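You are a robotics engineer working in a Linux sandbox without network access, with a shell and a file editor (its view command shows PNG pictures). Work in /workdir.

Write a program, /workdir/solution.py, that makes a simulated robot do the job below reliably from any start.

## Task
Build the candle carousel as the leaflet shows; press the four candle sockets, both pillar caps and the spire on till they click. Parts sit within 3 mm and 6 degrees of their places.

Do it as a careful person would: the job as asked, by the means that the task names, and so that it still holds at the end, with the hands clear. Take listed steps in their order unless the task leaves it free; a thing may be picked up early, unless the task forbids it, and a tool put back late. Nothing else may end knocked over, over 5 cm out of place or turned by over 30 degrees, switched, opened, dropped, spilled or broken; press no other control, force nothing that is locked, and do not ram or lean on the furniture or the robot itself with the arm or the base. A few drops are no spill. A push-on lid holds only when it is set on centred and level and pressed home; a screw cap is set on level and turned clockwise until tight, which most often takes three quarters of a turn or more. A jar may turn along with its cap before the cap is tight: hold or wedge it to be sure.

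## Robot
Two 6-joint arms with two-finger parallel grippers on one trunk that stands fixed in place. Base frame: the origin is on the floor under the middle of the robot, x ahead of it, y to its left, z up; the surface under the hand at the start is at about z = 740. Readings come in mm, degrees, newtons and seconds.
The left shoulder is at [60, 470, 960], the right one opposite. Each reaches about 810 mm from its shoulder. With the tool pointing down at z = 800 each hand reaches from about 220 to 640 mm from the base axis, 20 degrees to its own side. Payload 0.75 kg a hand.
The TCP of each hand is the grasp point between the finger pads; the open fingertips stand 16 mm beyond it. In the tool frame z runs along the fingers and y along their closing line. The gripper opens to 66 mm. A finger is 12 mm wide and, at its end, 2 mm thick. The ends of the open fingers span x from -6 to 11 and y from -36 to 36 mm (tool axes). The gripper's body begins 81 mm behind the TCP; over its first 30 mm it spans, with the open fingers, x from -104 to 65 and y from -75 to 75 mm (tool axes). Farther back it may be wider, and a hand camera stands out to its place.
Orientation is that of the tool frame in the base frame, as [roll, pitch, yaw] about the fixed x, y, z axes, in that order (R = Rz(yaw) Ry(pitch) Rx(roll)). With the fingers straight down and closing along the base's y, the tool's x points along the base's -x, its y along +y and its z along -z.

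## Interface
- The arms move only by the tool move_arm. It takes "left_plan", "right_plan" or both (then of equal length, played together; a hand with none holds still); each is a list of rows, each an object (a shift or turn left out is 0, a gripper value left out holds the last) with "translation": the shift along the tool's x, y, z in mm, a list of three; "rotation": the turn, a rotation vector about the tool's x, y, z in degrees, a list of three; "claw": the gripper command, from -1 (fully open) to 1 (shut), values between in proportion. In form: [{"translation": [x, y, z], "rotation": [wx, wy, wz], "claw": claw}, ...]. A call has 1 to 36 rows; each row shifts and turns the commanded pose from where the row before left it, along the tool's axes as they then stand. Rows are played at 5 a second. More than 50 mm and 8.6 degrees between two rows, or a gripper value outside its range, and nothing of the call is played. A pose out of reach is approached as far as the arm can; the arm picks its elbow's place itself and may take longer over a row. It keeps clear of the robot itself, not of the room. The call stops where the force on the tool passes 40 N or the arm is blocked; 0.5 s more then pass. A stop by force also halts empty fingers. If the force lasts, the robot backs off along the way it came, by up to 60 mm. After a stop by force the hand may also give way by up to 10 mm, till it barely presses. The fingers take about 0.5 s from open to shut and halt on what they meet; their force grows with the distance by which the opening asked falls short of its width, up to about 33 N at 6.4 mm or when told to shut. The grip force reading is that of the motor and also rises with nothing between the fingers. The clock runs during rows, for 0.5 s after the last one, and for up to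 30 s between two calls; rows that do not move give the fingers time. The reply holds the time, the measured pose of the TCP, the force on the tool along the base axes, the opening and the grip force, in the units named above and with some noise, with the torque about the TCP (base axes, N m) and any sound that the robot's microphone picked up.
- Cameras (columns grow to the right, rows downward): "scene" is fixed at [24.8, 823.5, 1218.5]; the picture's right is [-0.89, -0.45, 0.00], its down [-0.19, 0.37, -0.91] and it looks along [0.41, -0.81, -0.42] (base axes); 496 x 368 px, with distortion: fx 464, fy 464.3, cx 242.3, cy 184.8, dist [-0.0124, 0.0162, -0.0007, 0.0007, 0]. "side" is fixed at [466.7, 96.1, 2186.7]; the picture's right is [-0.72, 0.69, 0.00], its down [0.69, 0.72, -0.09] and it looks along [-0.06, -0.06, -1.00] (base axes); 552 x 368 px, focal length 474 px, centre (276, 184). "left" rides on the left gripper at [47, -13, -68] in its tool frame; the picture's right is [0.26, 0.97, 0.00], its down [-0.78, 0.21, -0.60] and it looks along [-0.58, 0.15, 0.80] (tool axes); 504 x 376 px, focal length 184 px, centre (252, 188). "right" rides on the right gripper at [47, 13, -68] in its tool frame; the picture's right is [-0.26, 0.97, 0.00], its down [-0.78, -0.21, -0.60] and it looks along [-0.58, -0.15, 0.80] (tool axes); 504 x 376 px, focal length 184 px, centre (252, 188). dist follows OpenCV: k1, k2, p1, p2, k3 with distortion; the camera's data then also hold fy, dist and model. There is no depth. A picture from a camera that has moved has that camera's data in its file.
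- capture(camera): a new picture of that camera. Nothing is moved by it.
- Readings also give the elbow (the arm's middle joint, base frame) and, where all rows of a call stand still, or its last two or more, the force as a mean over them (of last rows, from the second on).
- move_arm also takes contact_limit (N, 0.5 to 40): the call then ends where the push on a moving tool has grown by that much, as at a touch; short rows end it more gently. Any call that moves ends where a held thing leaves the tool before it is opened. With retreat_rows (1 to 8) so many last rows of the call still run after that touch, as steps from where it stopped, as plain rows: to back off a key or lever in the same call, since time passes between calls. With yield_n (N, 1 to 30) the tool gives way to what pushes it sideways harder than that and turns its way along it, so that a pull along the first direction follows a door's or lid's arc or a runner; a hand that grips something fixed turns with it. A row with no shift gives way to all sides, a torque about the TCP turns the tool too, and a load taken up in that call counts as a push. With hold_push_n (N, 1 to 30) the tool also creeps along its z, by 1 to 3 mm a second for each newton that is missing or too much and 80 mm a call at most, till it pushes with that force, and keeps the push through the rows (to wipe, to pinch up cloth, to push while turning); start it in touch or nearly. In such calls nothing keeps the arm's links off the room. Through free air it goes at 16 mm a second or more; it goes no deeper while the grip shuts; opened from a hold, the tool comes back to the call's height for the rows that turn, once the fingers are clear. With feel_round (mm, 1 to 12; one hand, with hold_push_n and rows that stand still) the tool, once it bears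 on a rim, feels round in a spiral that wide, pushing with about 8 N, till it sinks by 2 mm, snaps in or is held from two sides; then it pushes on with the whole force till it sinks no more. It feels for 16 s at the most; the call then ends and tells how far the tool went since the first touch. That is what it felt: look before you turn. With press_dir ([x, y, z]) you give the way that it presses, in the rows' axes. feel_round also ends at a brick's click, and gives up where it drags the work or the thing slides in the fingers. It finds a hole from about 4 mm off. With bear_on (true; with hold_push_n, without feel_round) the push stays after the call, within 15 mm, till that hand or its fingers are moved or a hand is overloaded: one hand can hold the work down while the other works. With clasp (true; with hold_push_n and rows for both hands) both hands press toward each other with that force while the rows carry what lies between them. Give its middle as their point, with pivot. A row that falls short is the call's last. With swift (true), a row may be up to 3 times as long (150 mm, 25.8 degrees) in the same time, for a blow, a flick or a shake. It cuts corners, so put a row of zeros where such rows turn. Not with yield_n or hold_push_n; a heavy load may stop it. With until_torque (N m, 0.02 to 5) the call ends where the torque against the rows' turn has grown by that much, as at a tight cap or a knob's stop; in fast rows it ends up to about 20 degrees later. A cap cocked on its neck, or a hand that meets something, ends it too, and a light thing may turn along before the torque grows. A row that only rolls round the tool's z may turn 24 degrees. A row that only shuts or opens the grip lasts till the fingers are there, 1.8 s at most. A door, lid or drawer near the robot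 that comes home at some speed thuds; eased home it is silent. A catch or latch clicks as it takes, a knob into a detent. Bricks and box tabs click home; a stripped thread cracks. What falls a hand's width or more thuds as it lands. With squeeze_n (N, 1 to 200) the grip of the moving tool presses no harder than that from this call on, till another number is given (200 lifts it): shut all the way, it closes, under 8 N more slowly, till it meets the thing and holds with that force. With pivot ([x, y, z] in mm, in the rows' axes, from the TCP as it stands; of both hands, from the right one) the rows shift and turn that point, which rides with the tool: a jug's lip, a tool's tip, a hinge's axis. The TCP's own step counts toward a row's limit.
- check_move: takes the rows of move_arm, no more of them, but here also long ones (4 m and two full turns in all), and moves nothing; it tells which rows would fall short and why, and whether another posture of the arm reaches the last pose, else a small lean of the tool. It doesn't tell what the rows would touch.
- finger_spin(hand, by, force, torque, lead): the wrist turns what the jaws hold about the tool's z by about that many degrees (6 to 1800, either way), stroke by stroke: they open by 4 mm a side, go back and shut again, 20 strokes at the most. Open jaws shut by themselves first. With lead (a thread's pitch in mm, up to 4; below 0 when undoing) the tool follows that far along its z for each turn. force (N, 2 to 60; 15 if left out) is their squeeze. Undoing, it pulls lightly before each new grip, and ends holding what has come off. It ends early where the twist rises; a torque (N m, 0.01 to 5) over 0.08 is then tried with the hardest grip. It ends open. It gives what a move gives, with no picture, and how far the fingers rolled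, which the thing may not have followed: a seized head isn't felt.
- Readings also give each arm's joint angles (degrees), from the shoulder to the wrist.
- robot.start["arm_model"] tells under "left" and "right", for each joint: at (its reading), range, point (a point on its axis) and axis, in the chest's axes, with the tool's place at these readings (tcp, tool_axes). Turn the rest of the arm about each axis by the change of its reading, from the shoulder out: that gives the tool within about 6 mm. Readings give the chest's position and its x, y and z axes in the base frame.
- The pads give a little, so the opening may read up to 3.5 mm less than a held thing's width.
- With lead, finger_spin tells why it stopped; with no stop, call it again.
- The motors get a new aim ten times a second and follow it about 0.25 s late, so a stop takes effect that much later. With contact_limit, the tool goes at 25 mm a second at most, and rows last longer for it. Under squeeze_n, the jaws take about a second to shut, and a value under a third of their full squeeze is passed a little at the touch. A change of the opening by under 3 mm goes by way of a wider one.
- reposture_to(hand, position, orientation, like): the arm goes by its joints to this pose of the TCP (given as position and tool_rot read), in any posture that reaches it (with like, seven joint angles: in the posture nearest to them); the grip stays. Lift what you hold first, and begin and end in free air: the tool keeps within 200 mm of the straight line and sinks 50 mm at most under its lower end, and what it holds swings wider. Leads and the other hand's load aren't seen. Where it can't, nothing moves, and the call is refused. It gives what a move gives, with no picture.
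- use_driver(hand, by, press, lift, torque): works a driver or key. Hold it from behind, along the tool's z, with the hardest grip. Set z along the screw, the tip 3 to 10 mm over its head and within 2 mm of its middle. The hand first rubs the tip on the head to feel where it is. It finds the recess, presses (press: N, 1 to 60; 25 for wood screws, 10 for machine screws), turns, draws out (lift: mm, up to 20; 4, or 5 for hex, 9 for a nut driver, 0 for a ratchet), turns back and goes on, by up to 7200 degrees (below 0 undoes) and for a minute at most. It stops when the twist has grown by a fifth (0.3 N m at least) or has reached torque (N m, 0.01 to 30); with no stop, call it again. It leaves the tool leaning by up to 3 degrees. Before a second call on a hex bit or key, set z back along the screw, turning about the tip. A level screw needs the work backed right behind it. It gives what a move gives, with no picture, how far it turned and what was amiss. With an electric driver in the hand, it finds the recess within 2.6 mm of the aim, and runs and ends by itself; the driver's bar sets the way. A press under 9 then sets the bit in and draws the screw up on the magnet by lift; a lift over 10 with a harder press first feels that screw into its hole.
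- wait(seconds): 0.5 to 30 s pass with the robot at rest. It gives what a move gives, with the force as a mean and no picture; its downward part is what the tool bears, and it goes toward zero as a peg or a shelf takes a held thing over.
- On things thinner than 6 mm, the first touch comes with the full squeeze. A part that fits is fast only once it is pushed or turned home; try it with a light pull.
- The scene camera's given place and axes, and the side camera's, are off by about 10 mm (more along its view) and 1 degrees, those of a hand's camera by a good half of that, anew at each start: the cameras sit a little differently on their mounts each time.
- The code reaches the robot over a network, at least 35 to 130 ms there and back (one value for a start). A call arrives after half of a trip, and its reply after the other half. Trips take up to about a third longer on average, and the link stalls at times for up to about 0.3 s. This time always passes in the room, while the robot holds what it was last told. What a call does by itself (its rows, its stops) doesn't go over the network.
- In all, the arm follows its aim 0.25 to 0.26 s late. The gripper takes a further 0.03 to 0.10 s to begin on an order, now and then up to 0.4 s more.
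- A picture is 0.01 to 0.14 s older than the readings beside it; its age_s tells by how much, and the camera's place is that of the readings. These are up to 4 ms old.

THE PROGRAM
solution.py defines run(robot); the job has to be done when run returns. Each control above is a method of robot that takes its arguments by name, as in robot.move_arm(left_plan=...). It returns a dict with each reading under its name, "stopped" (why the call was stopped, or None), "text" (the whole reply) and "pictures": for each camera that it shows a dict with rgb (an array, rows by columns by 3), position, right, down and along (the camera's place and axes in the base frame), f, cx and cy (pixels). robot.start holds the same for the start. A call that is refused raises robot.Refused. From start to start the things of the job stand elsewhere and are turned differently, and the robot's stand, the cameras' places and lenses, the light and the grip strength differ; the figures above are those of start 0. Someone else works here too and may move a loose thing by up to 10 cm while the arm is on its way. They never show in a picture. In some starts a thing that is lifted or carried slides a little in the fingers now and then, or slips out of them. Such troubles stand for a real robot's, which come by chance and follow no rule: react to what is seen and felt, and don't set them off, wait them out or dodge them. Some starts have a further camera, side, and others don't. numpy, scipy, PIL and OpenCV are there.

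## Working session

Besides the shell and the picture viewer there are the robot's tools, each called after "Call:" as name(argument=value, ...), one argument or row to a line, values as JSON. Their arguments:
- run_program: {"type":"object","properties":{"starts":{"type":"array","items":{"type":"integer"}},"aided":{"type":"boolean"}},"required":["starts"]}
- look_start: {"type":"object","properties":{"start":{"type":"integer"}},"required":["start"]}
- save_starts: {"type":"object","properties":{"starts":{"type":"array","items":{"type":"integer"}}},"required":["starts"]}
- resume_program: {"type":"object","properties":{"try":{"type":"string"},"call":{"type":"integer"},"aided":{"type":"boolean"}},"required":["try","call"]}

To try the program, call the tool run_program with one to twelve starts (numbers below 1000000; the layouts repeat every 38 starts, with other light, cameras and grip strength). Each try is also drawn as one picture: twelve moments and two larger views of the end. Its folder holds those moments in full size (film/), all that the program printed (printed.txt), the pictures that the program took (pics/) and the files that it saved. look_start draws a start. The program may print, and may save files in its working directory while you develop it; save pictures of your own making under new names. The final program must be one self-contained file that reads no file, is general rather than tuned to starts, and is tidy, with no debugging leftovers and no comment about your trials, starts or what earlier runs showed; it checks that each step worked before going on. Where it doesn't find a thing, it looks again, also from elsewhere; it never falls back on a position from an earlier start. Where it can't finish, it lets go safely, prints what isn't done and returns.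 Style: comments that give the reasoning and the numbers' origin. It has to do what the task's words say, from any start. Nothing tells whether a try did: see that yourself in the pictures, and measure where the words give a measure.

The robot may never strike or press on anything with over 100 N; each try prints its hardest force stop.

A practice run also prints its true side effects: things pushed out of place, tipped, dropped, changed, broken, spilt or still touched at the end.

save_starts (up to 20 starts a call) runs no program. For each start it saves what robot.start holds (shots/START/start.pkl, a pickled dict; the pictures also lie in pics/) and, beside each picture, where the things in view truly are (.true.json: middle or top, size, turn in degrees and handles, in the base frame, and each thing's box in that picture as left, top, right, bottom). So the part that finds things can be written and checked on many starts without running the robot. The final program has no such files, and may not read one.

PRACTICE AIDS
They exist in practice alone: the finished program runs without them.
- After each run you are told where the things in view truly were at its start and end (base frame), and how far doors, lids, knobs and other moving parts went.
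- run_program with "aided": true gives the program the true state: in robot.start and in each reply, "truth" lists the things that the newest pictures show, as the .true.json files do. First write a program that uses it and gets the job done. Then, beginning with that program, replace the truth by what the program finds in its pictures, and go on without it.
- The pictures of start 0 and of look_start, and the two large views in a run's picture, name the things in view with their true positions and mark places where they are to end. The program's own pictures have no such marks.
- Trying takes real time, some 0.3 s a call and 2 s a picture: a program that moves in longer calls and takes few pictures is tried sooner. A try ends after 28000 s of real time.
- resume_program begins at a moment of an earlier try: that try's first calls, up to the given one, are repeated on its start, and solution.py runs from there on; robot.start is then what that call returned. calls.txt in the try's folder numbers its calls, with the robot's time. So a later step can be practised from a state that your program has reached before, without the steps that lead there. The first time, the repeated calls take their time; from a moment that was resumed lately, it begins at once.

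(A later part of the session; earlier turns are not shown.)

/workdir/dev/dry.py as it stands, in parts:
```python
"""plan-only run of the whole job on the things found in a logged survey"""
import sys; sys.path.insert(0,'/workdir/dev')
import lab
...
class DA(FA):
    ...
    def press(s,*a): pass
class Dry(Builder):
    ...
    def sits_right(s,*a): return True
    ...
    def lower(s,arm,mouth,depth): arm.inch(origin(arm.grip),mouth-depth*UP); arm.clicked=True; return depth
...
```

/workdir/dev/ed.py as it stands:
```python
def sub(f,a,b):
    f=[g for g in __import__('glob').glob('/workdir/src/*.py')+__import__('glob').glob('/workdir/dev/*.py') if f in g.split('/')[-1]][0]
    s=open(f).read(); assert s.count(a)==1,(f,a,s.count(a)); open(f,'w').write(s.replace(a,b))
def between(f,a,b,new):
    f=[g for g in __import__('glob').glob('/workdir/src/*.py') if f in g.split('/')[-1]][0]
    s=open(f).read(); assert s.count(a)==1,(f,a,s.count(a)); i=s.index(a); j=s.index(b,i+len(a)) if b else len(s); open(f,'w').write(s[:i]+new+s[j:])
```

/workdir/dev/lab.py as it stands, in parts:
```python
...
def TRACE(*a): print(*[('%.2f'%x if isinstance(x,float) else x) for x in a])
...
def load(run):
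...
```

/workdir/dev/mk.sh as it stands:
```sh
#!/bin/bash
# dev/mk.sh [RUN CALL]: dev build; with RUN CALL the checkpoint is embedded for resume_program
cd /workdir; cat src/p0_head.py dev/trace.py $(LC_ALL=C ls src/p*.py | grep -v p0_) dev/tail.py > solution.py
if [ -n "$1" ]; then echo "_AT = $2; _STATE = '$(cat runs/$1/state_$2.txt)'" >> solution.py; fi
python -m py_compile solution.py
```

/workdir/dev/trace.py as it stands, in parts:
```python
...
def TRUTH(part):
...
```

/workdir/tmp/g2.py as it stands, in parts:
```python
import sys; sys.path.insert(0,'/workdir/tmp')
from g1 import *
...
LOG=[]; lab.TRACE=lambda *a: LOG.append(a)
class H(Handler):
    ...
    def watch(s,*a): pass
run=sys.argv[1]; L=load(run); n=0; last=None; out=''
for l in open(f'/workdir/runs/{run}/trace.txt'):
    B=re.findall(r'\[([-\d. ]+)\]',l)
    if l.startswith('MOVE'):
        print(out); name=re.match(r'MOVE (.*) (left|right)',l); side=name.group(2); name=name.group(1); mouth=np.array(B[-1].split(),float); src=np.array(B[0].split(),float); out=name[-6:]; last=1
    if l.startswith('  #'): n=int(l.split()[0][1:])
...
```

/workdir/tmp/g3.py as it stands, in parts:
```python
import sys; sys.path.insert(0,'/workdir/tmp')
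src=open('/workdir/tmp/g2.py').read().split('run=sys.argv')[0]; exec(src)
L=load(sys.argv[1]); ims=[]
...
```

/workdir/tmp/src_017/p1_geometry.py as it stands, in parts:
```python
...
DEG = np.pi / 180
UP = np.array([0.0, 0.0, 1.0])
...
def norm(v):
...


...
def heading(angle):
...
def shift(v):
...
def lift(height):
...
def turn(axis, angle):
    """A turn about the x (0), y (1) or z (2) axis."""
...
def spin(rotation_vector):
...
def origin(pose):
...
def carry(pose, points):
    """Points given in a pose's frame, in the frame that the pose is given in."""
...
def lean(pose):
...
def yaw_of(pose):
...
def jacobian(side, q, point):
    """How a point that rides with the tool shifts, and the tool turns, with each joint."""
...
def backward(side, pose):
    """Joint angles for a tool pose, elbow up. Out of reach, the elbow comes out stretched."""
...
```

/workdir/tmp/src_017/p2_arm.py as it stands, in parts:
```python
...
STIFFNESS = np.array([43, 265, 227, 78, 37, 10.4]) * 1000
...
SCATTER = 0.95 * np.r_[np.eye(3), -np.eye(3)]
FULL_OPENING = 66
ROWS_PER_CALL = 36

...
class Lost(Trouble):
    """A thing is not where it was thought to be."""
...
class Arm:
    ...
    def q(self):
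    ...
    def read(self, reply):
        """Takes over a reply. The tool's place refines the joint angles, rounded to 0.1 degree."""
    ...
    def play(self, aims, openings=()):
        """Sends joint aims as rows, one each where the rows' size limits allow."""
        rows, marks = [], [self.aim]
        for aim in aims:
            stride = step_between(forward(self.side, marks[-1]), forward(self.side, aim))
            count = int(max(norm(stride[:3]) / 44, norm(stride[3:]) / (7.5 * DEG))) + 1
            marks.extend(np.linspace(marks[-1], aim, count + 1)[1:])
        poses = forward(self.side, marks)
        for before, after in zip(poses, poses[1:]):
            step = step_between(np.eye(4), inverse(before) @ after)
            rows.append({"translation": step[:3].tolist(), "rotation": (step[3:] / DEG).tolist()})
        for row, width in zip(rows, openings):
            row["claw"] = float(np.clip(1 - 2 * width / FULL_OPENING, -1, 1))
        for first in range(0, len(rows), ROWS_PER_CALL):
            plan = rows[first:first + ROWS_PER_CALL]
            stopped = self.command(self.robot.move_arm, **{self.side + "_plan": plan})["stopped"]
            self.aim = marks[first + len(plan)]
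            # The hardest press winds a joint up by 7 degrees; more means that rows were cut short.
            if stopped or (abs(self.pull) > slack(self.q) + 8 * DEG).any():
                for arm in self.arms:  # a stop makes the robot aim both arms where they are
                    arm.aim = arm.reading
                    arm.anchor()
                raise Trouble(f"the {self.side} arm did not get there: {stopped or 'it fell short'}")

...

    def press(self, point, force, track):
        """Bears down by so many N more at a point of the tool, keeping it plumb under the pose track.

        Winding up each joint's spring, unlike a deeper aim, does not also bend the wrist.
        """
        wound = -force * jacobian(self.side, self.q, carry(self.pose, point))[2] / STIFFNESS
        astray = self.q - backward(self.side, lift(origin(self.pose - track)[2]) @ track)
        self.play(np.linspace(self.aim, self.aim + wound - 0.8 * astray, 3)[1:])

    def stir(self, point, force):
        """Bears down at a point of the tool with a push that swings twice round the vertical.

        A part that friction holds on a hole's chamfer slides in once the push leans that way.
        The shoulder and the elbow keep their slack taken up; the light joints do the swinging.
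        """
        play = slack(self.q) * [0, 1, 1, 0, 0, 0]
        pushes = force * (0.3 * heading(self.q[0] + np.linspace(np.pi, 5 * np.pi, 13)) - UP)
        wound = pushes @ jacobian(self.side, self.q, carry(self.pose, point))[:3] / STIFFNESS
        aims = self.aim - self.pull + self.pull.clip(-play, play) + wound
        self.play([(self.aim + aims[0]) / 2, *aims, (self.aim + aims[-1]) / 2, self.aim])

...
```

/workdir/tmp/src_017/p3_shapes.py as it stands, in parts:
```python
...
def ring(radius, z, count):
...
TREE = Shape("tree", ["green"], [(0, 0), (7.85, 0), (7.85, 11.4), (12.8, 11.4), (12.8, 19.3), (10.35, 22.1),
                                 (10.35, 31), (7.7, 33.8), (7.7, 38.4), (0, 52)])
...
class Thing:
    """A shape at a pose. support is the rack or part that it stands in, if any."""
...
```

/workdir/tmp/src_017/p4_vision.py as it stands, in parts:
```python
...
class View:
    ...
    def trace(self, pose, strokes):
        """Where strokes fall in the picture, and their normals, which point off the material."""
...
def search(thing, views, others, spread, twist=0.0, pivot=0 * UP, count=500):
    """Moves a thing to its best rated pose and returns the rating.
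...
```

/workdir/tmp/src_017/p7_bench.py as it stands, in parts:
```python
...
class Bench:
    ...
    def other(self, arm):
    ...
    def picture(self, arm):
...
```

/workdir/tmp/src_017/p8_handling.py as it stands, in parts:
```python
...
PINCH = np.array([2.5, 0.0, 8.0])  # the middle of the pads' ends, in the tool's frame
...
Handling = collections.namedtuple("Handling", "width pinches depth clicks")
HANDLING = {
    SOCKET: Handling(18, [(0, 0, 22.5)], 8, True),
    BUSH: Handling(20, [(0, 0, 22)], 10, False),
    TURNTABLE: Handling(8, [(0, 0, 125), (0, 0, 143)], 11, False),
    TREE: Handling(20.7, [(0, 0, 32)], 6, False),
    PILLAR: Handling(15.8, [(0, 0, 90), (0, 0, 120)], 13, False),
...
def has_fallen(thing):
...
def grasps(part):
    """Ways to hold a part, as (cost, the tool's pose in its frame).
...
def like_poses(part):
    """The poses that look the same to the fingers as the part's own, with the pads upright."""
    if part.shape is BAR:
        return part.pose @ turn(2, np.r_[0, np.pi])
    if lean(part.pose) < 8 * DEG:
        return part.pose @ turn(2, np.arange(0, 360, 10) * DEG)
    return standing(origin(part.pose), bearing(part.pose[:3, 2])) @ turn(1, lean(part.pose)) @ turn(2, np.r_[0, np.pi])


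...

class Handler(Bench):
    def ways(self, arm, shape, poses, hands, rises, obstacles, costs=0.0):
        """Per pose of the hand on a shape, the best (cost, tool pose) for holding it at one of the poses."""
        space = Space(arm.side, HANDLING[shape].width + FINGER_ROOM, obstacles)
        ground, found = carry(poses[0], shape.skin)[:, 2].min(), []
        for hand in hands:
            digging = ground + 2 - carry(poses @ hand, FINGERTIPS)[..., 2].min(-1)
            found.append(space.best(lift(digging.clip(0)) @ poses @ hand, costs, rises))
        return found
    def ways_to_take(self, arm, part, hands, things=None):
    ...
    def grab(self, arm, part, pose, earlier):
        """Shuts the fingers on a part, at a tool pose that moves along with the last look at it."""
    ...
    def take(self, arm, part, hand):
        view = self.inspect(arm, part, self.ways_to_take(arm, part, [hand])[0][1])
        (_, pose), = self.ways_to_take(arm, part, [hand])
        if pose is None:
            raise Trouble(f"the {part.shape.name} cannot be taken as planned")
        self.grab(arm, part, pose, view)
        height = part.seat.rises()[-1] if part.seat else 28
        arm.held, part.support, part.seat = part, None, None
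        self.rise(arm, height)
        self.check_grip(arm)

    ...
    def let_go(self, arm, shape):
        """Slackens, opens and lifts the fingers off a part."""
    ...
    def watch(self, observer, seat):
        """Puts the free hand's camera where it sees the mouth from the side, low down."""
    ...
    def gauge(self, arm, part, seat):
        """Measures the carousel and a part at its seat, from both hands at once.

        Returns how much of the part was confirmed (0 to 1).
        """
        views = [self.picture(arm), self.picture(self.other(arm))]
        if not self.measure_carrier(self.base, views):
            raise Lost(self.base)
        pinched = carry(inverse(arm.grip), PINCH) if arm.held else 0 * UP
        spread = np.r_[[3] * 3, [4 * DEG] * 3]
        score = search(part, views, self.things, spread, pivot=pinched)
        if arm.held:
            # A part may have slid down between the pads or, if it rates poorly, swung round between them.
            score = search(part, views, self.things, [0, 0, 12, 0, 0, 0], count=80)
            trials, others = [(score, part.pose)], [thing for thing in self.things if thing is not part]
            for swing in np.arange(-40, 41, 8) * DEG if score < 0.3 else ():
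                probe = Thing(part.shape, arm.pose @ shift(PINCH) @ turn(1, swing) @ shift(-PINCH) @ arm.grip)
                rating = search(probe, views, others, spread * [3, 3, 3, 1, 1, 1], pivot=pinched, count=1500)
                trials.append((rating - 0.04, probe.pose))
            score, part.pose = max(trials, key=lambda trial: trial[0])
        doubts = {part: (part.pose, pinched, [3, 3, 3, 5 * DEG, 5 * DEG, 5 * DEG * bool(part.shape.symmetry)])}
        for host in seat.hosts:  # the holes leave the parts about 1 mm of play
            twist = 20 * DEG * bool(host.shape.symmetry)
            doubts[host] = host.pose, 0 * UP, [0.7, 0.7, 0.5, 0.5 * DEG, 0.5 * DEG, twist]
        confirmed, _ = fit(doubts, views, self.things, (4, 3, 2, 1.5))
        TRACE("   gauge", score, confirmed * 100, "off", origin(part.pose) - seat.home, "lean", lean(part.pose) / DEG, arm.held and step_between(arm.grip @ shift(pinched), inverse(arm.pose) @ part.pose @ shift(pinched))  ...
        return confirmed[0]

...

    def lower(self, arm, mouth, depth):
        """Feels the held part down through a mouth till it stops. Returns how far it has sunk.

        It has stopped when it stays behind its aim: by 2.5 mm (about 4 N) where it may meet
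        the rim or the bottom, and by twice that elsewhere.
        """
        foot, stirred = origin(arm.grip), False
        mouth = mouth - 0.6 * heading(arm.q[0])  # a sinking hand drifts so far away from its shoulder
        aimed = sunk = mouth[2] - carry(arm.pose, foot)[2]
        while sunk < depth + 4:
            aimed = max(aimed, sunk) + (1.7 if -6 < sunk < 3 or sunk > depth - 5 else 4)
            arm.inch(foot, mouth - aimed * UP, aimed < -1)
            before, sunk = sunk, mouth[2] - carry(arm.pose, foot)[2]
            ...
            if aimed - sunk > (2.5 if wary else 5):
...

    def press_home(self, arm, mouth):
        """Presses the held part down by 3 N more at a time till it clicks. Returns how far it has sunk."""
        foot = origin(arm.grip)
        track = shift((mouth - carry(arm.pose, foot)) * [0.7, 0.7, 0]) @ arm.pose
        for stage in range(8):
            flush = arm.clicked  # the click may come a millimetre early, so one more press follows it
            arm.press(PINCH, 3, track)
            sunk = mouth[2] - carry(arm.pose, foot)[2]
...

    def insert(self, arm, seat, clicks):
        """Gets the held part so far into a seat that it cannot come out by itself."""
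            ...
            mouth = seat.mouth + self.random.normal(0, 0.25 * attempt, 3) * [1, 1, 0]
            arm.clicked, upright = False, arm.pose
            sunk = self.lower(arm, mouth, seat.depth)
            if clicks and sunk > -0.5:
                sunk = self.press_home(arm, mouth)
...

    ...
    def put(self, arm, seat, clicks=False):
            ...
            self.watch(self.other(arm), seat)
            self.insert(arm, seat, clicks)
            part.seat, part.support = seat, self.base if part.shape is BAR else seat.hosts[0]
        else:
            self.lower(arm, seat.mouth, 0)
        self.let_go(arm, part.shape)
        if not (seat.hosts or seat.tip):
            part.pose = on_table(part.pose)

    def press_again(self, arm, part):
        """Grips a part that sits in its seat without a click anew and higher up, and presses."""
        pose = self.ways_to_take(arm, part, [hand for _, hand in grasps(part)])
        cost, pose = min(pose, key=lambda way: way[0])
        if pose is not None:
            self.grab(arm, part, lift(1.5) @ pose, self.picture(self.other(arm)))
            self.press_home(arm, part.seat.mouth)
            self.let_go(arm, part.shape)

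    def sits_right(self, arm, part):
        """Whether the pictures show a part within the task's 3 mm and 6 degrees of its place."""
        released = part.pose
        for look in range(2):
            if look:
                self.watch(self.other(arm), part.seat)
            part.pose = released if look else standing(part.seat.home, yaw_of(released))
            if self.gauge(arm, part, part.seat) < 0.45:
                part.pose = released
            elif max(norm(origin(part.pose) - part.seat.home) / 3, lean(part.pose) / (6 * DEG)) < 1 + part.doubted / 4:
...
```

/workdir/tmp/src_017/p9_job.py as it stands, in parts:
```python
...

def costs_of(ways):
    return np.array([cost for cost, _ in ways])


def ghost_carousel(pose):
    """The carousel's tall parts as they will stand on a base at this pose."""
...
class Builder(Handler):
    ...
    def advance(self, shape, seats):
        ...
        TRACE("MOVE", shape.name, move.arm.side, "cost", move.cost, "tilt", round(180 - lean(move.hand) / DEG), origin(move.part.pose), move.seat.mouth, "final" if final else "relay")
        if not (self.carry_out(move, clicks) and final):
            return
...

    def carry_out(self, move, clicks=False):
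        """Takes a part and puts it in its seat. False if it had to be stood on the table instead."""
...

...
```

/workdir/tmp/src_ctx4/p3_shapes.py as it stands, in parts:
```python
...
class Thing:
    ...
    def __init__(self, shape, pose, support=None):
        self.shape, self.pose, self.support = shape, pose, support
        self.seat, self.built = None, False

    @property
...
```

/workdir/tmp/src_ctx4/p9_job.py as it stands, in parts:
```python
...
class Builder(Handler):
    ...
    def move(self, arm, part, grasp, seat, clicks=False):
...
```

```bash
cd /workdir && cat > tmp/ed1.py <<'E'
import sys; sys.path.insert(0,'/workdir/dev')
from ed import *
sub('p8',"TREE: Handling(20.7, [(0, 0, 32)], 6, False)","TREE: Handling(20.7, [(0, 0, 33)], 6, False)")
sub('p8',"    if lean(part.pose) < 8 * DEG:\n        return part.pose @ turn(2, np.arange","    if not has_fallen(part):\n        return part.pose @ turn(2, np.arange")
between('p8',"        score = search(part, views, self.things, spread, pivot=pinched)\n","        doubts = {part:",
'''        score = search(part, views, self.things, spread, pivot=pinched)
        if arm.held:  # it may have slid down between the pads or, if it rates poorly, swung round between them
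            score = search(part, views, self.things, [0, 0, 12, 0, 0, 0], count=80)
            swings = turn(1, np.arange(-40, 41, 8) * DEG)
            starts = arm.pose @ shift(PINCH) @ swings @ shift(-PINCH) @ arm.grip if score < 0.3 else ()
            spread[:3] = 9
        else:  # it may lean far over in its hole
            starts = shift(seat.home + 2 * UP) @ spin(ring(15 * DEG, 0, 10)) @ turn(2, yaw_of(part.pose))
        trials, others = [(score, part.pose)], [thing for thing in self.things if thing is not part]
        for start in starts:
            probe = Thing(part.shape, start)
            rating = search(probe, views, others, spread, pivot=pinched, count=1500 if arm.held else 300)
            trials.append((rating - 0.04, probe.pose))
        TRACE("   trials", np.array([100 * trial[0] for trial in trials]))
        score, part.pose = max(trials, key=lambda trial: trial[0])
''')
sub('p8','''    def lower(self, arm, mouth, depth):
        """Feels the held part down through a mouth till it stops. Returns how far it has sunk.
''','''    def lower(self, arm, mouth, depth, beyond=4):
        """Feels the held part down through a mouth till it stops or is so far beyond a depth; returns how deep.
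''')
sub('p8',"while sunk < depth + 4:","while sunk < depth + beyond:")
sub('p8',"            sunk = self.lower(arm, mouth, seat.depth)\n","""            # A push beside its spindle tips the turntable, so a tree is left to sink the last millimetre by itself.
            sunk = self.lower(arm, mouth, seat.depth, -1.5 if arm.held.shape is TREE else 4)
""")
sub('p8',"            self.insert(arm, seat, clicks)\n            part.seat","""            try:
                self.insert(arm, seat, clicks)
            except Trouble:
                if not arm.clicked:  # after a click, lifting the part would lift the carousel
                    raise
            part.seat""")
sub('p8',"arm.held, part.support, part.seat = part, None, None","arm.held, arm.clicked, part.support, part.seat = part, False, None, None")
sub('p8',"            arm.clicked, upright = False, arm.pose\n","            upright = arm.pose\n")
sub('p8',"arm.press(PINCH, 3, track)","arm.press(PINCH, 3, track, 0.5 if stage and not flush else 0)")
between('p2_',"    def press(self, point, force, track):","    def stir(",'''    def press(self, point, force, track, sway):
        """Bears down by so many N more at a point of the tool, keeping it plumb under the pose track.

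        Winding up each joint's spring, unlike a deeper aim, does not also bend the wrist.
        Then it sways out and in once by so many N, which frees a part that has cocked.
        """
        per_newton = jacobian(self.side, self.q, carry(self.pose, point))[:3] / STIFFNESS
        astray = self.q - backward(self.side, lift(origin(self.pose - track)[2]) @ track)
        pushes = np.outer(sway * np.sin(np.linspace(0, 2 * np.pi, 9 if sway else 1)), heading(self.q[0])) - force * UP
        aims = self.aim + pushes @ per_newton - 0.8 * astray
        self.play([(self.aim + aims[0]) / 2, *aims])

''')
sub('p2_',"        for aim in aims:\n            stride","        for aim in np.minimum(aims, HIGHEST_AIM):\n            stride")
sub('p2_',"FULL_OPENING = 66\n","# The ends of the shoulder's and the wrist pitch's ranges; the robot cuts a call short at an aim beyond.\nHIGHEST_AIM = np.array([np.inf, 69.9, np.inf, np.inf, 125.9, np.inf]) * DEG\nFULL_OPENING = 66\n")
E
python tmp/ed1.py; grep -n "def spin\|def ring\|def heading\|def standing\|def yaw_of" -A6 src/p1_geometry.py | head -50; grep -n "def lower\|def press_home" dev/dry.py
cat > tmp/g4.py <<'E'
import sys; sys.path.insert(0,'/workdir/tmp')
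src=open('/workdir/tmp/g2.py').read(); exec(src[:src.index('run=sys.argv')])
for run in sys.argv[2:]:
  L=load(run); n=0
  for l in open(f'/workdir/runs/{run}/trace.txt'):
    B=re.findall(r'\[([-\d. ]+)\]',l)
    if l.startswith('MOVE'):
        name=re.match(r'MOVE (.*) (left|right)',l); side=name.group(2); name=name.group(1); mouth=np.array(B[-1].split(),float)
    if l.startswith('  #'): n=int(l.split()[0][1:])
    if l.startswith('PLACED') and sys.argv[1] in name+'*':
        h=H(L[n]); h.pair=L[n-1:n+1]; part=min([t for t in h.things if t.shape.name==name],key=lambda t:norm((origin(t.pose)-mouth)[:2])); LOG.clear()
        if part.seat:
            part.built=False; t0=time.time()
            try: ok=h.sits_right(h.A[side],part)
            except Lost: ok='LOST'
            G=[x for x in LOG if x[0]=='   gauge']; Tr=[x for x in LOG if x[0]=='   trials'][0][1]
            print(run[9:],name[-6:],ok,'sc %.0f/%.0f'%(Tr[0],Tr[1:].max()),[round(g[2][0]) for g in G],(origin(part.pose)-part.seat.home).round(1),[round(g[6]) for g in G],'|',l.split('] ')[-1].strip()[-8:],'%.1fs'%(time.time()-t0))
E
python tmp/g4.py tree 017_start119 017_start118 017_start140 017_start123 017_start116 017_start150
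```

```text
26:def heading(angle):
27-    return np.stack([np.cos(angle), np.sin(angle), np.zeros_like(angle, float)], -1)
28-
29-
30-def shift(v):
31-    v = np.asarray(v, float)
32-    pose = np.zeros(v.shape[:-1] + (4, 4)) + np.eye(4)
--
51:def spin(rotation_vector):
52-    v = np.asarray(rotation_vector, float)
53-    pose = np.zeros(v.shape[:-1] + (4, 4)) + np.eye(4)
54-    matrices = Rotation.from_rotvec(v.reshape(-1, 3)).as_matrix()
55-    pose[..., :3, :3] = matrices.reshape(v.shape[:-1] + (3, 3))
56-    return pose
57-
--
93:def yaw_of(pose):
94-    return bearing(pose[..., :3, 0])
95-
96-
97:def standing(position, yaw=0.0):
98-    return shift(position) @ turn(2, yaw)
99-
100-
101-def on_table(pose):
102-    return standing([*origin(pose)[:2], TABLE], yaw_of(pose))
103-
47:    def press_home(s,arm,mouth): return 8
49:    def lower(s,arm,mouth,depth): arm.inch(origin(arm.grip),mouth-depth*UP); arm.clicked=True; return depth
119 tree False sc 39/54 [83, 84] [ 0.2 -0.4  2.2] [17, 17] | tilt 19 0.9s
119 tree True sc 61/39 [91] [-0.2 -0.1  0.4] [0] | tilt 0 0.5s
119 tree True sc 57/39 [82] [-0.1 -1.   0.8] [2] | tilt 0 0.5s
118 tree True sc 56/42 [85] [-0.1  0.2  0.3] [0] | tilt 0 0.5s
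118 tree False sc 17/38 [87, 43] [ -2.3 -16.1   0.3] [15, 19] | tilt 15 0.7s
118 tree True sc 53/32 [92] [ 0.2 -0.2 -0.1] [1] | tilt 0 0.5s
118 tree False sc 35/47 [88, 90] [1.1 6.3 2.4] [13, 13] | tilt 13 0.9s
140 tree False sc 17/50 [89, 88] [-1.1  0.4  2.4] [19, 19] | tilt 20 0.7s
140 tree False sc 41/40 [80, 77] [-0.6  0.4  1.5] [9, 10] | tilt 10 0.7s
123 tree True sc 60/42 [84] [0.1 0.4 0.5] [0] | tilt 0 0.5s
123 tree True sc 54/36 [88] [-0.5 -0.4  0.4] [1] | tilt 0 0.5s
123 tree True sc 60/41 [88] [-0.2 -1.   0.6] [1] | tilt 0 0.5s
116 tree True sc 57/38 [84] [0.  0.  0.2] [0] | tilt 0 0.5s
116 tree False sc 27/26 [71, 75] [ 1.1 -0.5 -0.2] [9, 20] | tilt 20 0.7s
116 tree True sc 62/47 [90] [-0.2 -1.   0.7] [2] | tilt 0 0.5s
116 tree True sc 58/42 [85] [ 0.2 -0.3  0.2] [0] | tilt 0 0.6s
150 tree True sc 56/42 [88] [0.2 0.3 0.4] [0] | tilt 0 0.5s
150 tree True sc 53/35 [91] [-0.2 -0.1  0.4] [1] | tilt 0 0.5s
150 tree True sc 51/36 [88] [0.5 0.3 0.4] [1] | tilt 0 0.5s
```

```bash
cd /workdir && (python tmp/g4.py '*' 017_start119 017_start123 017_start116 017_start150 017_start134 > tmp/o1.txt & python tmp/g4.py '*' 017_start125 017_start130 017_start129 017_start144 017_start138 > tmp/o2.txt; wait); cat tmp/o1.txt tmp/o2.txt | grep -v True; cat tmp/o1.txt tmp/o2.txt | python -c "
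import sys,re,collections
D=collections.defaultdict(list)
for l in sys.stdin:
    m=re.match(r'\d+ +(.*) True sc (-?\d+)/(-?\d+) \[([\d, ]+)\]',l)
    if m: D[m.group(1)].append((int(m.group(2)),int(m.group(3)),eval('['+m.group(4)+']')))
for k,v in D.items(): print(k,len(v),'score',sorted(x[0] for x in v)[:4],'margin',sorted(x[0]-x[1] for x in v)[:4],'conf',sorted(x[2][-1] for x in v)[:5],'second looks',sum(len(x[2])>1 for x in v))
"
```

```text
119 tree False sc 39/54 [83, 84] [ 0.2 -0.4  2.2] [17, 17] | tilt 19 0.9s
116 tree False sc 27/26 [71, 75] [ 1.1 -0.5 -0.2] [9, 20] | tilt 20 0.8s
125 tree False sc 29/51 [90, 92] [-0.2 -1.5  2.6] [17, 17] | tilt 17 0.9s
144 tree False sc 42/36 [89, 69] [ 7.   3.1 -1.2] [7, 12] | tilt 6 0.8s
socket 40 score [38, 42, 43, 44] margin [4, 5, 5, 6] conf [83, 84, 84, 86, 87] second looks 0
bush 10 score [51, 52, 52, 52] margin [6, 7, 8, 8] conf [84, 86, 89, 89, 89] second looks 0
ntable 10 score [45, 48, 50, 51] margin [16, 17, 19, 20] conf [82, 83, 84, 85, 86] second looks 0
tree 29 score [51, 53, 53, 54] margin [13, 14, 15, 15] conf [82, 83, 84, 84, 85] second looks 0
pillar 20 score [26, 28, 29, 31] margin [11, 13, 15, 15] conf [84, 86, 87, 87, 87] second looks 0
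candle 41 score [44, 46, 46, 46] margin [4, 6, 7, 8] conf [79, 80, 82, 82, 83] second looks 0
ss bar 10 score [52, 55, 56, 56] margin [12, 13, 14, 14] conf [84, 84, 84, 86, 86] second looks 0
ar cap 18 score [52, 52, 53, 53] margin [0, 2, 3, 4] conf [80, 80, 81, 82, 88] second looks 1
fan 10 score [48, 50, 50, 51] margin [28, 29, 29, 31] conf [80, 80, 80, 82, 82] second looks 0
```

```bash
cd /workdir && cat > tmp/ed2.py <<'E'
import sys; sys.path.insert(0,'/workdir/dev')
from ed import *
sub('p8',"            if self.gauge(arm, part, part.seat) < 0.45:\n                part.pose = released","            if self.gauge(arm, part, part.seat) < 0.6:\n                part.pose = released")
between('p9',"        if not (self.carry_out(move, clicks) and final):","    def carry_out(",'''        if self.carry_out(move, clicks) and final:
            self.sign_off(move.arm, move.part)

    def sign_off(self, arm, part):
        """Counts a part as built once it has clicked or, if it is not meant to, is seen in its place."""
        right = self.sits_right(arm, part)
        if HANDLING[part.shape].clicks:
            for _ in range(3):
                if not arm.clicked:
                    self.press_again(arm, part)
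                    right = self.sits_right(arm, part)
            if not arm.clicked:  # it is taken out and put in anew, but only once
                right, part.silent = right and part.silent, True
                if right:
                    print(f"A {part.shape.name} looks seated, but it gave no click.")
            right = right or arm.clicked
        TRACE("PLACED", part.shape.name, origin(part.pose) - part.seat.home, lean(part.pose) / DEG, right, TRUTH(part))
        if not right:
            raise Lost(part)
        part.built = True

''')
sub('dry',"def lower(s,arm,mouth,depth):","def lower(s,arm,mouth,depth,b=0):")
E
python tmp/ed2.py; grep -n "class Thing" -A32 src/p3_shapes.py
```

```text
175:class Thing:
176-    """A shape at a pose. support is the rack or part that it stands in, if any."""
177-
178-    def __init__(self, shape, pose, support=None):
179-        self.shape, self.pose, self.support = shape, pose, support
180-        self.seat, self.built, self.doubted = None, False, 0
181-
182-    @property
183-    def middle(self):
184-        return carry(self.pose, self.shape.middle)
185-
186-    @property
187-    def skin(self):
188-        return carry(self.pose, self.shape.skin)
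189-
190-    @property
191-    def solids(self):
192-        return self.shape.solids @ inverse(self.pose)
193-
194-
195-def riders(thing, things):
196-    """Those of the things that stand in a thing, or in what stands in it."""
197-    direct = [other for other in things if other.support is thing]
198-    return direct + [rider for other in direct for rider in riders(other, things)]
199-
```

```bash
cd /workdir && cat src/p7_bench.py; cat dev/tail.py
```

```text
# ---------------------------------------------------------------------------
# The bench: both arms, the things known so far, and looking at them.
# ---------------------------------------------------------------------------
# Survey poses as (reach, bearing toward the middle, hand's yaw off that bearing, tilt).
# Together they show each spot within the arms' reach at least twice. The first is the rest.
SURVEY = [(320, 0, 25, -8), (450, 3, 10, -8), (525, 12, 25, 5), (545, 38, -5, 8), (480, 57, -30, -5),
          (380, 32, 30, -10)]
SURVEY_HEIGHT = ABOVE_EVERYTHING + 60


def survey_pose(side, reach, inward, yaw, tilt):
    sign = -SIDES[side] * DEG
    place = shoulder(side) + reach * heading(sign * inward)
    return shift([*place[:2], SURVEY_HEIGHT]) @ hand_attitude(sign * (inward + yaw), tilt * DEG)


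class Bench:
    def __init__(self, robot):
        self.robot = robot
        self.arms = []
        self.arms += [Arm(robot, side, self.arms) for side in SIDES]
        self.things = []
        self.floor = ABOVE_EVERYTHING  # hands stay above this; it drops once the things are known
        self.random = np.random.default_rng(0)
        self.base = self.calibration = self.depth = None

    def other(self, arm):
        return self.arms[1 - self.arms.index(arm)]

    def space(self, arm, opening=None, alone=False):
        """The room for an arm with what it holds; alone leaves the other arm out."""
        for holder in self.arms:
            if holder.held:
                holder.held.pose = holder.pose @ holder.grip
        return Space(arm.side, opening or arm.opening, [thing for thing in self.things if thing is not arm.held],
                     None if alone else self.other(arm), arm.held and (arm.held.shape, arm.grip), self.floor)

    def travel(self, arm, pose, descent=0, first=True):
        """Goes to a tool pose, the last so many mm straight down so that the slack is taken up.

        If this arm comes first, the other one is sent to its rest when it is in the way.
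        """
        above = lift(float(descent)) @ pose
        goal = backward(arm.side, above)
        path, gaps = self.space(arm, alone=first).route(arm.q, goal)
        if first and (self.space(arm).clearance(path[::-3]) < np.minimum(gaps[::-3] - 3, 15)).any():
            self.rest(self.other(arm))
            path, gaps = self.space(arm).route(arm.q, goal)
        arm.anchor()
        arm.follow([*paced(path, gaps), *arm.line_to(pose, 4, above)])
        TRACE("  travel", arm.side, origin(pose), "gap", gaps.min(), "miss", step_between(arm.pose, pose) * [1, 1, 1, 57, 57, 57])

    def rest(self, arm):
        pose = survey_pose(arm.side, *SURVEY[0])
        if norm(origin(arm.pose - pose)) > 20:
            self.travel(arm, pose, first=False)

    def picture(self, arm):
        reply = self.robot.capture(camera=arm.side)
        SNAP(self, arm, reply)
        return View(arm, reply["pictures"][arm.side], self.arms)

    def viewpoint(self, arm, points, distance, wish, spare=0.0):
        """A free tool pose from which the camera has the points in sight.

        wish(eyes, postures) adds to the candidates' costs. What lies within spare mm before
        a point does not count as hiding it.
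        """
        target, mount, other = points.mean(0), origin(camera_mount(arm.side, arm.errors)), self.other(arm)
        yaw, tilt, roll, ahead, aside = self.random.uniform(
            [-80, -15, -25, 0, -25], [80, 70, 25, 36, 25], (4000, 5)).T * DEG
        ranges = self.random.uniform(0.9, 2.2, 4000)
        attitudes = hand_attitude(bearing(target - shoulder(arm.side)) + yaw, tilt) @ turn(0, roll)
        eyes = target - distance * ranges[:, None] * (attitudes @ turn(1, -ahead) @ turn(0, aside))[:, :3, 2]
        poses = shift(eyes) @ attitudes @ shift(-mount)
        if not other.held and norm((origin(other.pose) - target)[:2]) < 220:
            self.rest(other)

        def blindness(pose):
            eye = carry(pose, mount)
            hands = np.r_[hand_shape(arm.side, FULL_OPENING)[0][:2] @ inverse(pose),
                          hand_shape(other.side, round(other.opening))[0] @ inverse(other.pose)]
            spared = points + spare * unit(eye - points)
            blockers = in_the_way(self.things, eye, target, norm(points - target).max())
            return 8 * (hidden(eye, spared, hands, 3) | hidden(eye, spared, blockers)).mean()

        costs = 3 * (ranges - 1) ** 2 + wish(eyes, backward(arm.side, poses))
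        space = self.space(arm, FULL_OPENING)
        cost, pose = space.best(poses, costs, least=15, comfortable=25, judge=blindness)
        TRACE("  viewpoint", arm.side, cost, pose is not None and norm(carry(pose, mount) - target), pose is not None and blindness(pose))
        if pose is None:
            raise Trouble(f"the {arm.side} hand has no place to look from")
        return pose

    def look_from(self, arm, pose):
        self.travel(arm, pose, first=not self.other(arm).held)
        if arm.opening < FULL_OPENING - 3:
            arm.set_opening(FULL_OPENING)
        return self.picture(arm)

    def survey(self):
        views = []
        for arm in self.arms:
            self.rest(arm)
        for arm in self.arms:
            self.rest(self.other(arm))
            views += [self.look_from(arm, survey_pose(arm.side, *entry)) for entry in SURVEY]
        return views

    def look_around(self, place, count=2):
        """Pictures of the table around a place, from high up, by each free hand that gets there."""
        def sameness(eyes, _):
            earlier = [origin(view.pose) for view in views] + [place]
            return -cdist(eyes, earlier).min(1).clip(0, 200) / 50 - 6 * unit(eyes - place)[:, 2]

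        place, views = np.r_[place[:2], TABLE], []
        points = place + np.r_[ring(100, 15, 8), ring(35, 15, 4)]
        for arm in self.arms:
            if not arm.held and norm((place - shoulder(arm.side))[:2]) < 800:
                with contextlib.suppress(Trouble):
                    for _ in range(count):
                        views.append(self.look_from(arm, self.viewpoint(arm, points, 300, sameness, 30)))
        return views

    def calibrate(self, arm, count, distance):
        """Looks at the base from postures unlike the earlier ones till count sightings are sound."""
        def sameness(eyes, postures):
            earlier = [view.reading for view in views + self.calibration.views(arm)] + [arm.reading]
            return -6 * cdist(postures[:, 1:], np.array(earlier)[:, 1:]).min(1).clip(0, 1.3)

        views = []
        while len(self.calibration.views(arm)) < count:
            if len(views) > 2 * count:
                raise Trouble(f"the {arm.side} camera gets no clear pictures of the base")
            self.rest(self.other(arm))
            rim = carry(self.base.pose, ring(85, 20, 12))
            views.append(self.look_from(arm, self.viewpoint(arm, rim, distance, sameness)))
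            self.calibration.add(views[-1], self.things)
        return views

    def stocked(self, pose, rack_shape, views):
        """A rack at a pose with all that belongs in it, and how well the views bear out the latter."""
        rack = Thing(rack_shape, pose)
        stock = [Thing(shape, pose @ slot, rack) for shape, slot in STOCK[rack_shape]]
        expected = np.array([origin(part.pose) for part in stock])
        scores = [search(part, best_views(part, views, stock + [rack], 3), stock + [rack],
                         [10, 10, 0, 0, 0, 0], (part.shape.symmetry or 0) / 2, count=300) for part in stock]
        # A board's upper and lower edges are easily confused, so the stock tells its place best.
        rack.pose = shift(np.median([origin(part.pose) for part in stock] - expected, axis=0)) @ pose
        return np.mean(scores), [rack] + stock

    def inventory(self, views):
        """All things of the kit as the views show them, and the shapes that are still missing."""
        self.depth = table_depth(views)
        allowed, things, missing = IN_REACH & (self.depth > 0), [self.base], []
        boards = find(CANDLE_RACK, standing_attitudes(CANDLE_RACK), views, things, allowed, 4)
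        for shape in STOCK:
            score, found = max((self.stocked(board.pose @ turn(2, yaw), shape, best_views(board, views, [], 6))
                                for _, board in boards[:3] for yaw in (0, np.pi)),
                               key=lambda pair: pair[0], default=(0, []))
            TRACE("  rack", shape.name, score)
            if score > LEAST_SCORE:
                things += found
            else:
                missing.append(shape)
        for shape, count in LOOSE_PARTS.items():
            found = find(shape, standing_attitudes(shape), views, things, allowed, count + 3)[:count]
            things += [thing for _, thing in found]
            missing += [shape] * (count - len(found))
        return things, missing

    def get_bearings(self):
        """Calibrates both arms and finds the kit, with further looks for whatever is missing."""
        self.things, self.floor = [], ABOVE_EVERYTHING
        views = self.survey()
        spots = candidates(BASE, standing_attitudes(BASE), views, IN_REACH, 1)
        if not spots:
            views += self.look_around(np.array([550.0, 0.0]))
            spots = candidates(BASE, standing_attitudes(BASE), views, IN_REACH, 1)
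        if not spots:
            raise Trouble("the base is not to be seen")
        self.base = Thing(BASE, spots[0][0])
        self.calibration = Calibration(self.arms, self.base)
        for view in views:
            self.calibration.add(view)
        for arm in self.arms[::-1]:
            views += self.calibrate(arm, 6, 300)
        for view in views:
            view.recalibrate()
        things, missing = self.inventory(views)
        if missing:
            for place in box_corners((400, 580), (-350, 0, 350), [TABLE]):
                views += self.look_around(place, 1)
            things, missing = self.inventory(views)
        if missing:
            raise Trouble("not to be seen: " + ", ".join(shape.name for shape in missing))
        self.things, self.floor = things, TABLE
        for arm in self.arms:
            with contextlib.suppress(Trouble):  # close sightings only refine the calibration
                self.calibrate(arm, 9, 180)
        for view in views:
            view.recalibrate()
        for thing in self.things[1:]:
            search(thing, best_views(thing, views, self.things), self.things, [4, 4, 1.5, 0, 0, 0], count=100)


import io, base64, zlib
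_M = open("moves.pkl", "wb"); _CALLS = [0]
_play = Arm.play
def _logged(self, aims, openings=()):
    import sys
    before = self.aim, self.reading, self.bias.copy()
    try: _play(self, aims, openings)
    finally:
        f = sys._getframe(1)
        pickle.dump(dict(side=self.side, by=f.f_code.co_name, by2=f.f_back.f_code.co_name, before=before, aims=np.array(aims), reading=self.reading, way=self.way, call=_CALLS[0],
            errors=self.errors, t=_LAST[0]["clock"], w=self.opening, force=_LAST[0][self.side + "_force"], gf=_LAST[0][self.side + "_grip_force"], free=f.f_locals.get("free"), held=self.held and self.held.shape.name), _M); _M.flush()
Arm.play = _logged
class _Counting:
    def __init__(self, robot): self._r = robot
    def __getattr__(self, name):
        a = getattr(self._r, name)
        if name in ("move_arm", "capture", "reposture_to", "wait", "check_move"):
            def call(**k):
                _CALLS[0] += 1
                try: r = a(**k)
                except self._r.Refused as e:
                    TRACE("REFUSED", _CALLS[0], name, str(e)[:300]); raise
                if name in ("move_arm", "reposture_to", "wait"):
                    _LAST[0] = {x: y for x, y in r.items() if x != "pictures"}
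                    if r.get("heard"): TRACE("  HEARD", r["heard"], _CALLS[0])
                    if r.get("stopped"): TRACE("STOPPED", _CALLS[0], r["stopped"])
                    odd = [l for l in r.get("text", "").splitlines() if l.strip() and not re.match(r"(clock|left_|right_|chest|heard)", l)]
                    key = re.sub(r"[-\d.]+", "#", " | ".join(odd))
                    _SEEN[key] += 1
                    if _SEEN[key] < 4: TRACE("TEXT", _CALLS[0], name, " | ".join(odd)[:400])
                return r
            return call
        return a
_SEEN = collections.Counter()
class _P(pickle.Pickler):
    def persistent_id(self, o):
        if isinstance(o, Shape): return [k for k, v in globals().items() if v is o][0]
        if isinstance(o, _Counting): return "_ROBOT"
        if isinstance(o, type) and o.__name__ in ("Builder", "Arm", "Thing", "Seat"): return o.__name__
        if isinstance(o, (Calibration, View)): return "_NONE"
class _U(pickle.Unpickler):
    def persistent_load(self, k): return globals()[k]
_NONE = None
def _checkpointed(method):
    def call(self, *a):
        f = io.BytesIO(); _P(f).dump(self)
        open("state_%d.txt" % _CALLS[0], "wb").write(base64.b64encode(zlib.compress(f.getvalue())))
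        TRACE("STATE", _CALLS[0], "t", _LAST[0]["clock"], "real", time.time() - _T0, "cpu", time.process_time())
        return method(self, *a)
    return call
Builder.advance = _checkpointed(Builder.advance); Builder.prepare = _checkpointed(Builder.prepare)
_T0 = time.time(); _run = run; _init = Builder.__init__
def _resumed(self, robot):
    b = _U(io.BytesIO(zlib.decompress(base64.b64decode(_STATE)))).load(); _CALLS[0] = _AT
    _init(self, robot); vars(self).update(vars(b))
    for arm in self.arms: arm.read(robot.start)
def run(robot):
    global _ROBOT
    _ROBOT = robot = _Counting(robot); _LAST[0] = robot.start
    if "_STATE" in globals(): Builder.__init__ = _resumed
    try:
        _run(robot)
        TRACE("END", _CALLS[0], "t", _LAST[0]["clock"], "real", time.time() - _T0, "cpu", time.process_time())
    except Exception:
        TRACE("".join(l for l in traceback.format_exc().splitlines(True) if not l.startswith("    ")))
        print(traceback.format_exc()[-100:])
```

```bash
cd /workdir && cat > tmp/ed3.py <<'E'
import sys; sys.path.insert(0,'/workdir/dev')
from ed import *
between('p9',"    def sign_off(self, arm, part):","    def carry_out(",'''    def sign_off(self, arm, part):
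        """Counts a part as built once it has clicked or, if it is not meant to, is seen in its place."""
        clicks = HANDLING[part.shape].clicks
        for _ in range(3):
            if clicks and not arm.clicked:
                self.press_again(arm, part)
        right = clicks and arm.clicked or self.sits_right(arm, part)
        if right and clicks and not arm.clicked:  # it is taken out and put in anew, but only once
            right, part.silent = part.silent, True
            if right:
                print(f"A {part.shape.name} looks seated, but it gave no click.")
        TRACE("PLACED", part.shape.name, origin(part.pose) - part.seat.home, lean(part.pose) / DEG, right, TRUTH(part))
        if not right:
            raise Lost(part)
        part.built = True

''')
between('p8',"    def press_again(self, arm, part):","    def sits_right(",'''    def press_again(self, arm, part):
        """Grips a part that sits in its seat without a click anew and higher up, and presses."""
        self.watch(self.other(arm), part.seat)
        if self.gauge(arm, part, part.seat) < 0.6 or norm((origin(part.pose) - part.seat.home)[:2]) > 4:
            raise Lost(part)
        costs, hands = zip(*grasps(part))
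        ways = self.ways_to_take(arm, part, hands)
        pose = ways[np.argmin(costs + costs_of(ways))][1]
        if pose is not None:
            self.grab(arm, part, lift(1.5) @ pose, self.picture(self.other(arm)))
            self.press_home(arm, part.seat.mouth)
            self.let_go(arm, part.shape)

''')
sub('p9','''def costs_of(ways):
    return np.array([cost for cost, _ in ways])


''','')
sub('p8','''class Handler(Bench):''','''def costs_of(ways):
    return np.array([cost for cost, _ in ways])


class Handler(Bench):''')
sub('p3',"self.seat, self.built, self.doubted = None, False, 0","self.seat, self.built = None, False\n        self.doubted, self.silent = 0, False  # how often it has looked amiss there; whether it has failed to click")
sub('p8',"        track = shift((mouth - carry(arm.pose, foot)) * [0.7, 0.7, 0]) @ arm.pose\n","        track = shift((mouth - carry(arm.pose, foot)) * [0.7, 0.7, 0]) @ arm.pose\n")
E
python tmp/ed3.py; head -5 runs/017_start119/calls.txt; grep -c snap runs/017_start119/calls.txt; ls runs/017_start119 | grep -v state_
```

```text
1 0.8 s reposture_to
2 5.7 s move_arm
3 6.5 s reposture_to
4 12.7 s move_arm
5 13.6 s reposture_to
0
calls.txt
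film
film.png
log.pkl
moves.pkl
pics
printed.txt
solution.py
trace.txt
```

```bash
cd /workdir && dev/mk.sh && cat dev/dry.py && timeout 500 python dev/dry.py syn_9 | tail -30 | cut -c1-140
```

```text
"""plan-only run of the whole job on the things found in a logged survey"""
import sys; sys.path.insert(0,'/workdir/dev')
import lab
from lab import *
OUT=[]
lab.TRUTH=lambda p:''
def tr(*a):
    if a[0]=='MOVE': OUT.append('%s%s%.0f%s'%(a[1].split()[-1][:3],a[2][0].upper(),a[4],'' if a[-1]=='final' else '~'))
    if a[0]=='ASIDE': OUT.append('aside:%s%.0f'%(a[1].split()[-1][:3],a[4]))
    if a[0]=='TURN': OUT.append('turn%d/%.0f'%(a[4]*10,a[1]))
    if a[0]=='STATION': OUT.append('(%.0f,%.0f)->(%.0f,%.0f) y%.0f'%(*a[1][:2],*a[2][:2],a[3]))
    if a[0]=='  travel' and a[4]<3: OUT.append('gap%.0f'%a[4])
    if a[0]=='  viewpoint' and (a[4]>2.5 or a[3]>290): OUT.append('view%.0f/%.1f'%(a[3],a[4]))
    if VERB: print(*a)
VERB=os.environ.get('V'); lab.TRACE=tr
class DA(FA):
    line_to=Arm.line_to; rows=0; force=0
    def anchor(s): DA.rows+=4
    def relax(s): DA.rows+=5
    def follow(s,path):
        if joint_room(np.array(path)).min()<-6*DEG: OUT.append('limit%.0f'%(joint_room(np.array(path)).min()/DEG))
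        s.reading=path[-1]-s.errors[:6]; DA.rows+=len(path)+4
    def set_opening(s,w,rows=1): s.opening=w or s.width; DA.rows+=5
    def inch(s,p,t,free=True): s.follow([backward(s.side,shift(t-carry(s.pose,p))@s.pose)]); return np.zeros(3)
    def settle(s,p,t,tol): return s.inch(p,t)
    def press(s,*a): pass
class Dry(Builder):
    def __init__(s,run):
        s.arms=[DA(x) for x in SIDES]; s.floor=TABLE; s.random=np.random.default_rng(0); s.run=run; s.missing=[]; s.prepared=False; s.things=[]
    def get_bearings(s):
        f=f'/workdir/tmp/inv_{s.run}.pkl'
        if not os.path.exists(f):
            L=load(s.run); L=[e for e in L if not e['things']]; A={x:FA(x,L[-1]['errors'][x]) for x in SIDES}; V=[vw(e,A) for e in L]
            s.base=find(BASE,standing_attitudes(BASE),V,[],IN_REACH,1)[0][1]
            T,m=s.inventory(V); print([x.name for x in m]) if m else 0
            pickle.dump(([(t.shape.name,t.pose,T.index(t.support) if t.support else None) for t in T],s.depth),open(f,'wb'))
        R,s.depth=pickle.load(open(f,'rb')); s.things=[Thing(SH[n],p) for n,p,_ in R]; s.base=s.things[0]
        for t,r in zip(s.things,R): t.support=None if r[2] is None else s.things[r[2]]
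        for a in s.arms: a.reading=backward(a.side,survey_pose(a.side,*SURVEY[0])); a.width=0
    def picture(s,a): return None
    def measure(s,part,*a,**k):
        for x in s.arms: x.width=HANDLING[part.shape].width if part.shape in HANDLING else 0
        return True
    def gauge(s,*a,**k): return 1
    def measure_carrier(s,*a): return True
    def sits_right(s,*a): return True
    def press_home(s,arm,mouth): return 8
    def recover(s,t): raise GiveUp(str(t))
    def lower(s,arm,mouth,depth,b=0): arm.inch(origin(arm.grip),mouth-depth*UP); arm.clicked=True; return depth
if __name__=='__main__':
  for run in sys.argv[1:]:
    OUT.clear(); t=time.time(); DA.rows=0
    try: d=Dry(run); d.build(); d.clear_hands()
    except (Trouble,GiveUp) as e: OUT.append('FAIL '+str(e))
    print(run[4:],' '.join(OUT),'| cpu %.0f rows %.0fs'%(time.time()-t,DA.rows/5),flush=True)
9 (480,-7)->(444,-4) y-87 socL5 socL3 socL3 socL3 busR3 turR1 treL4 treR4 turn110/-109 treR5 pilR4 pilR1 canR7 canL3 canL4 canL2 barR4 capR4
```

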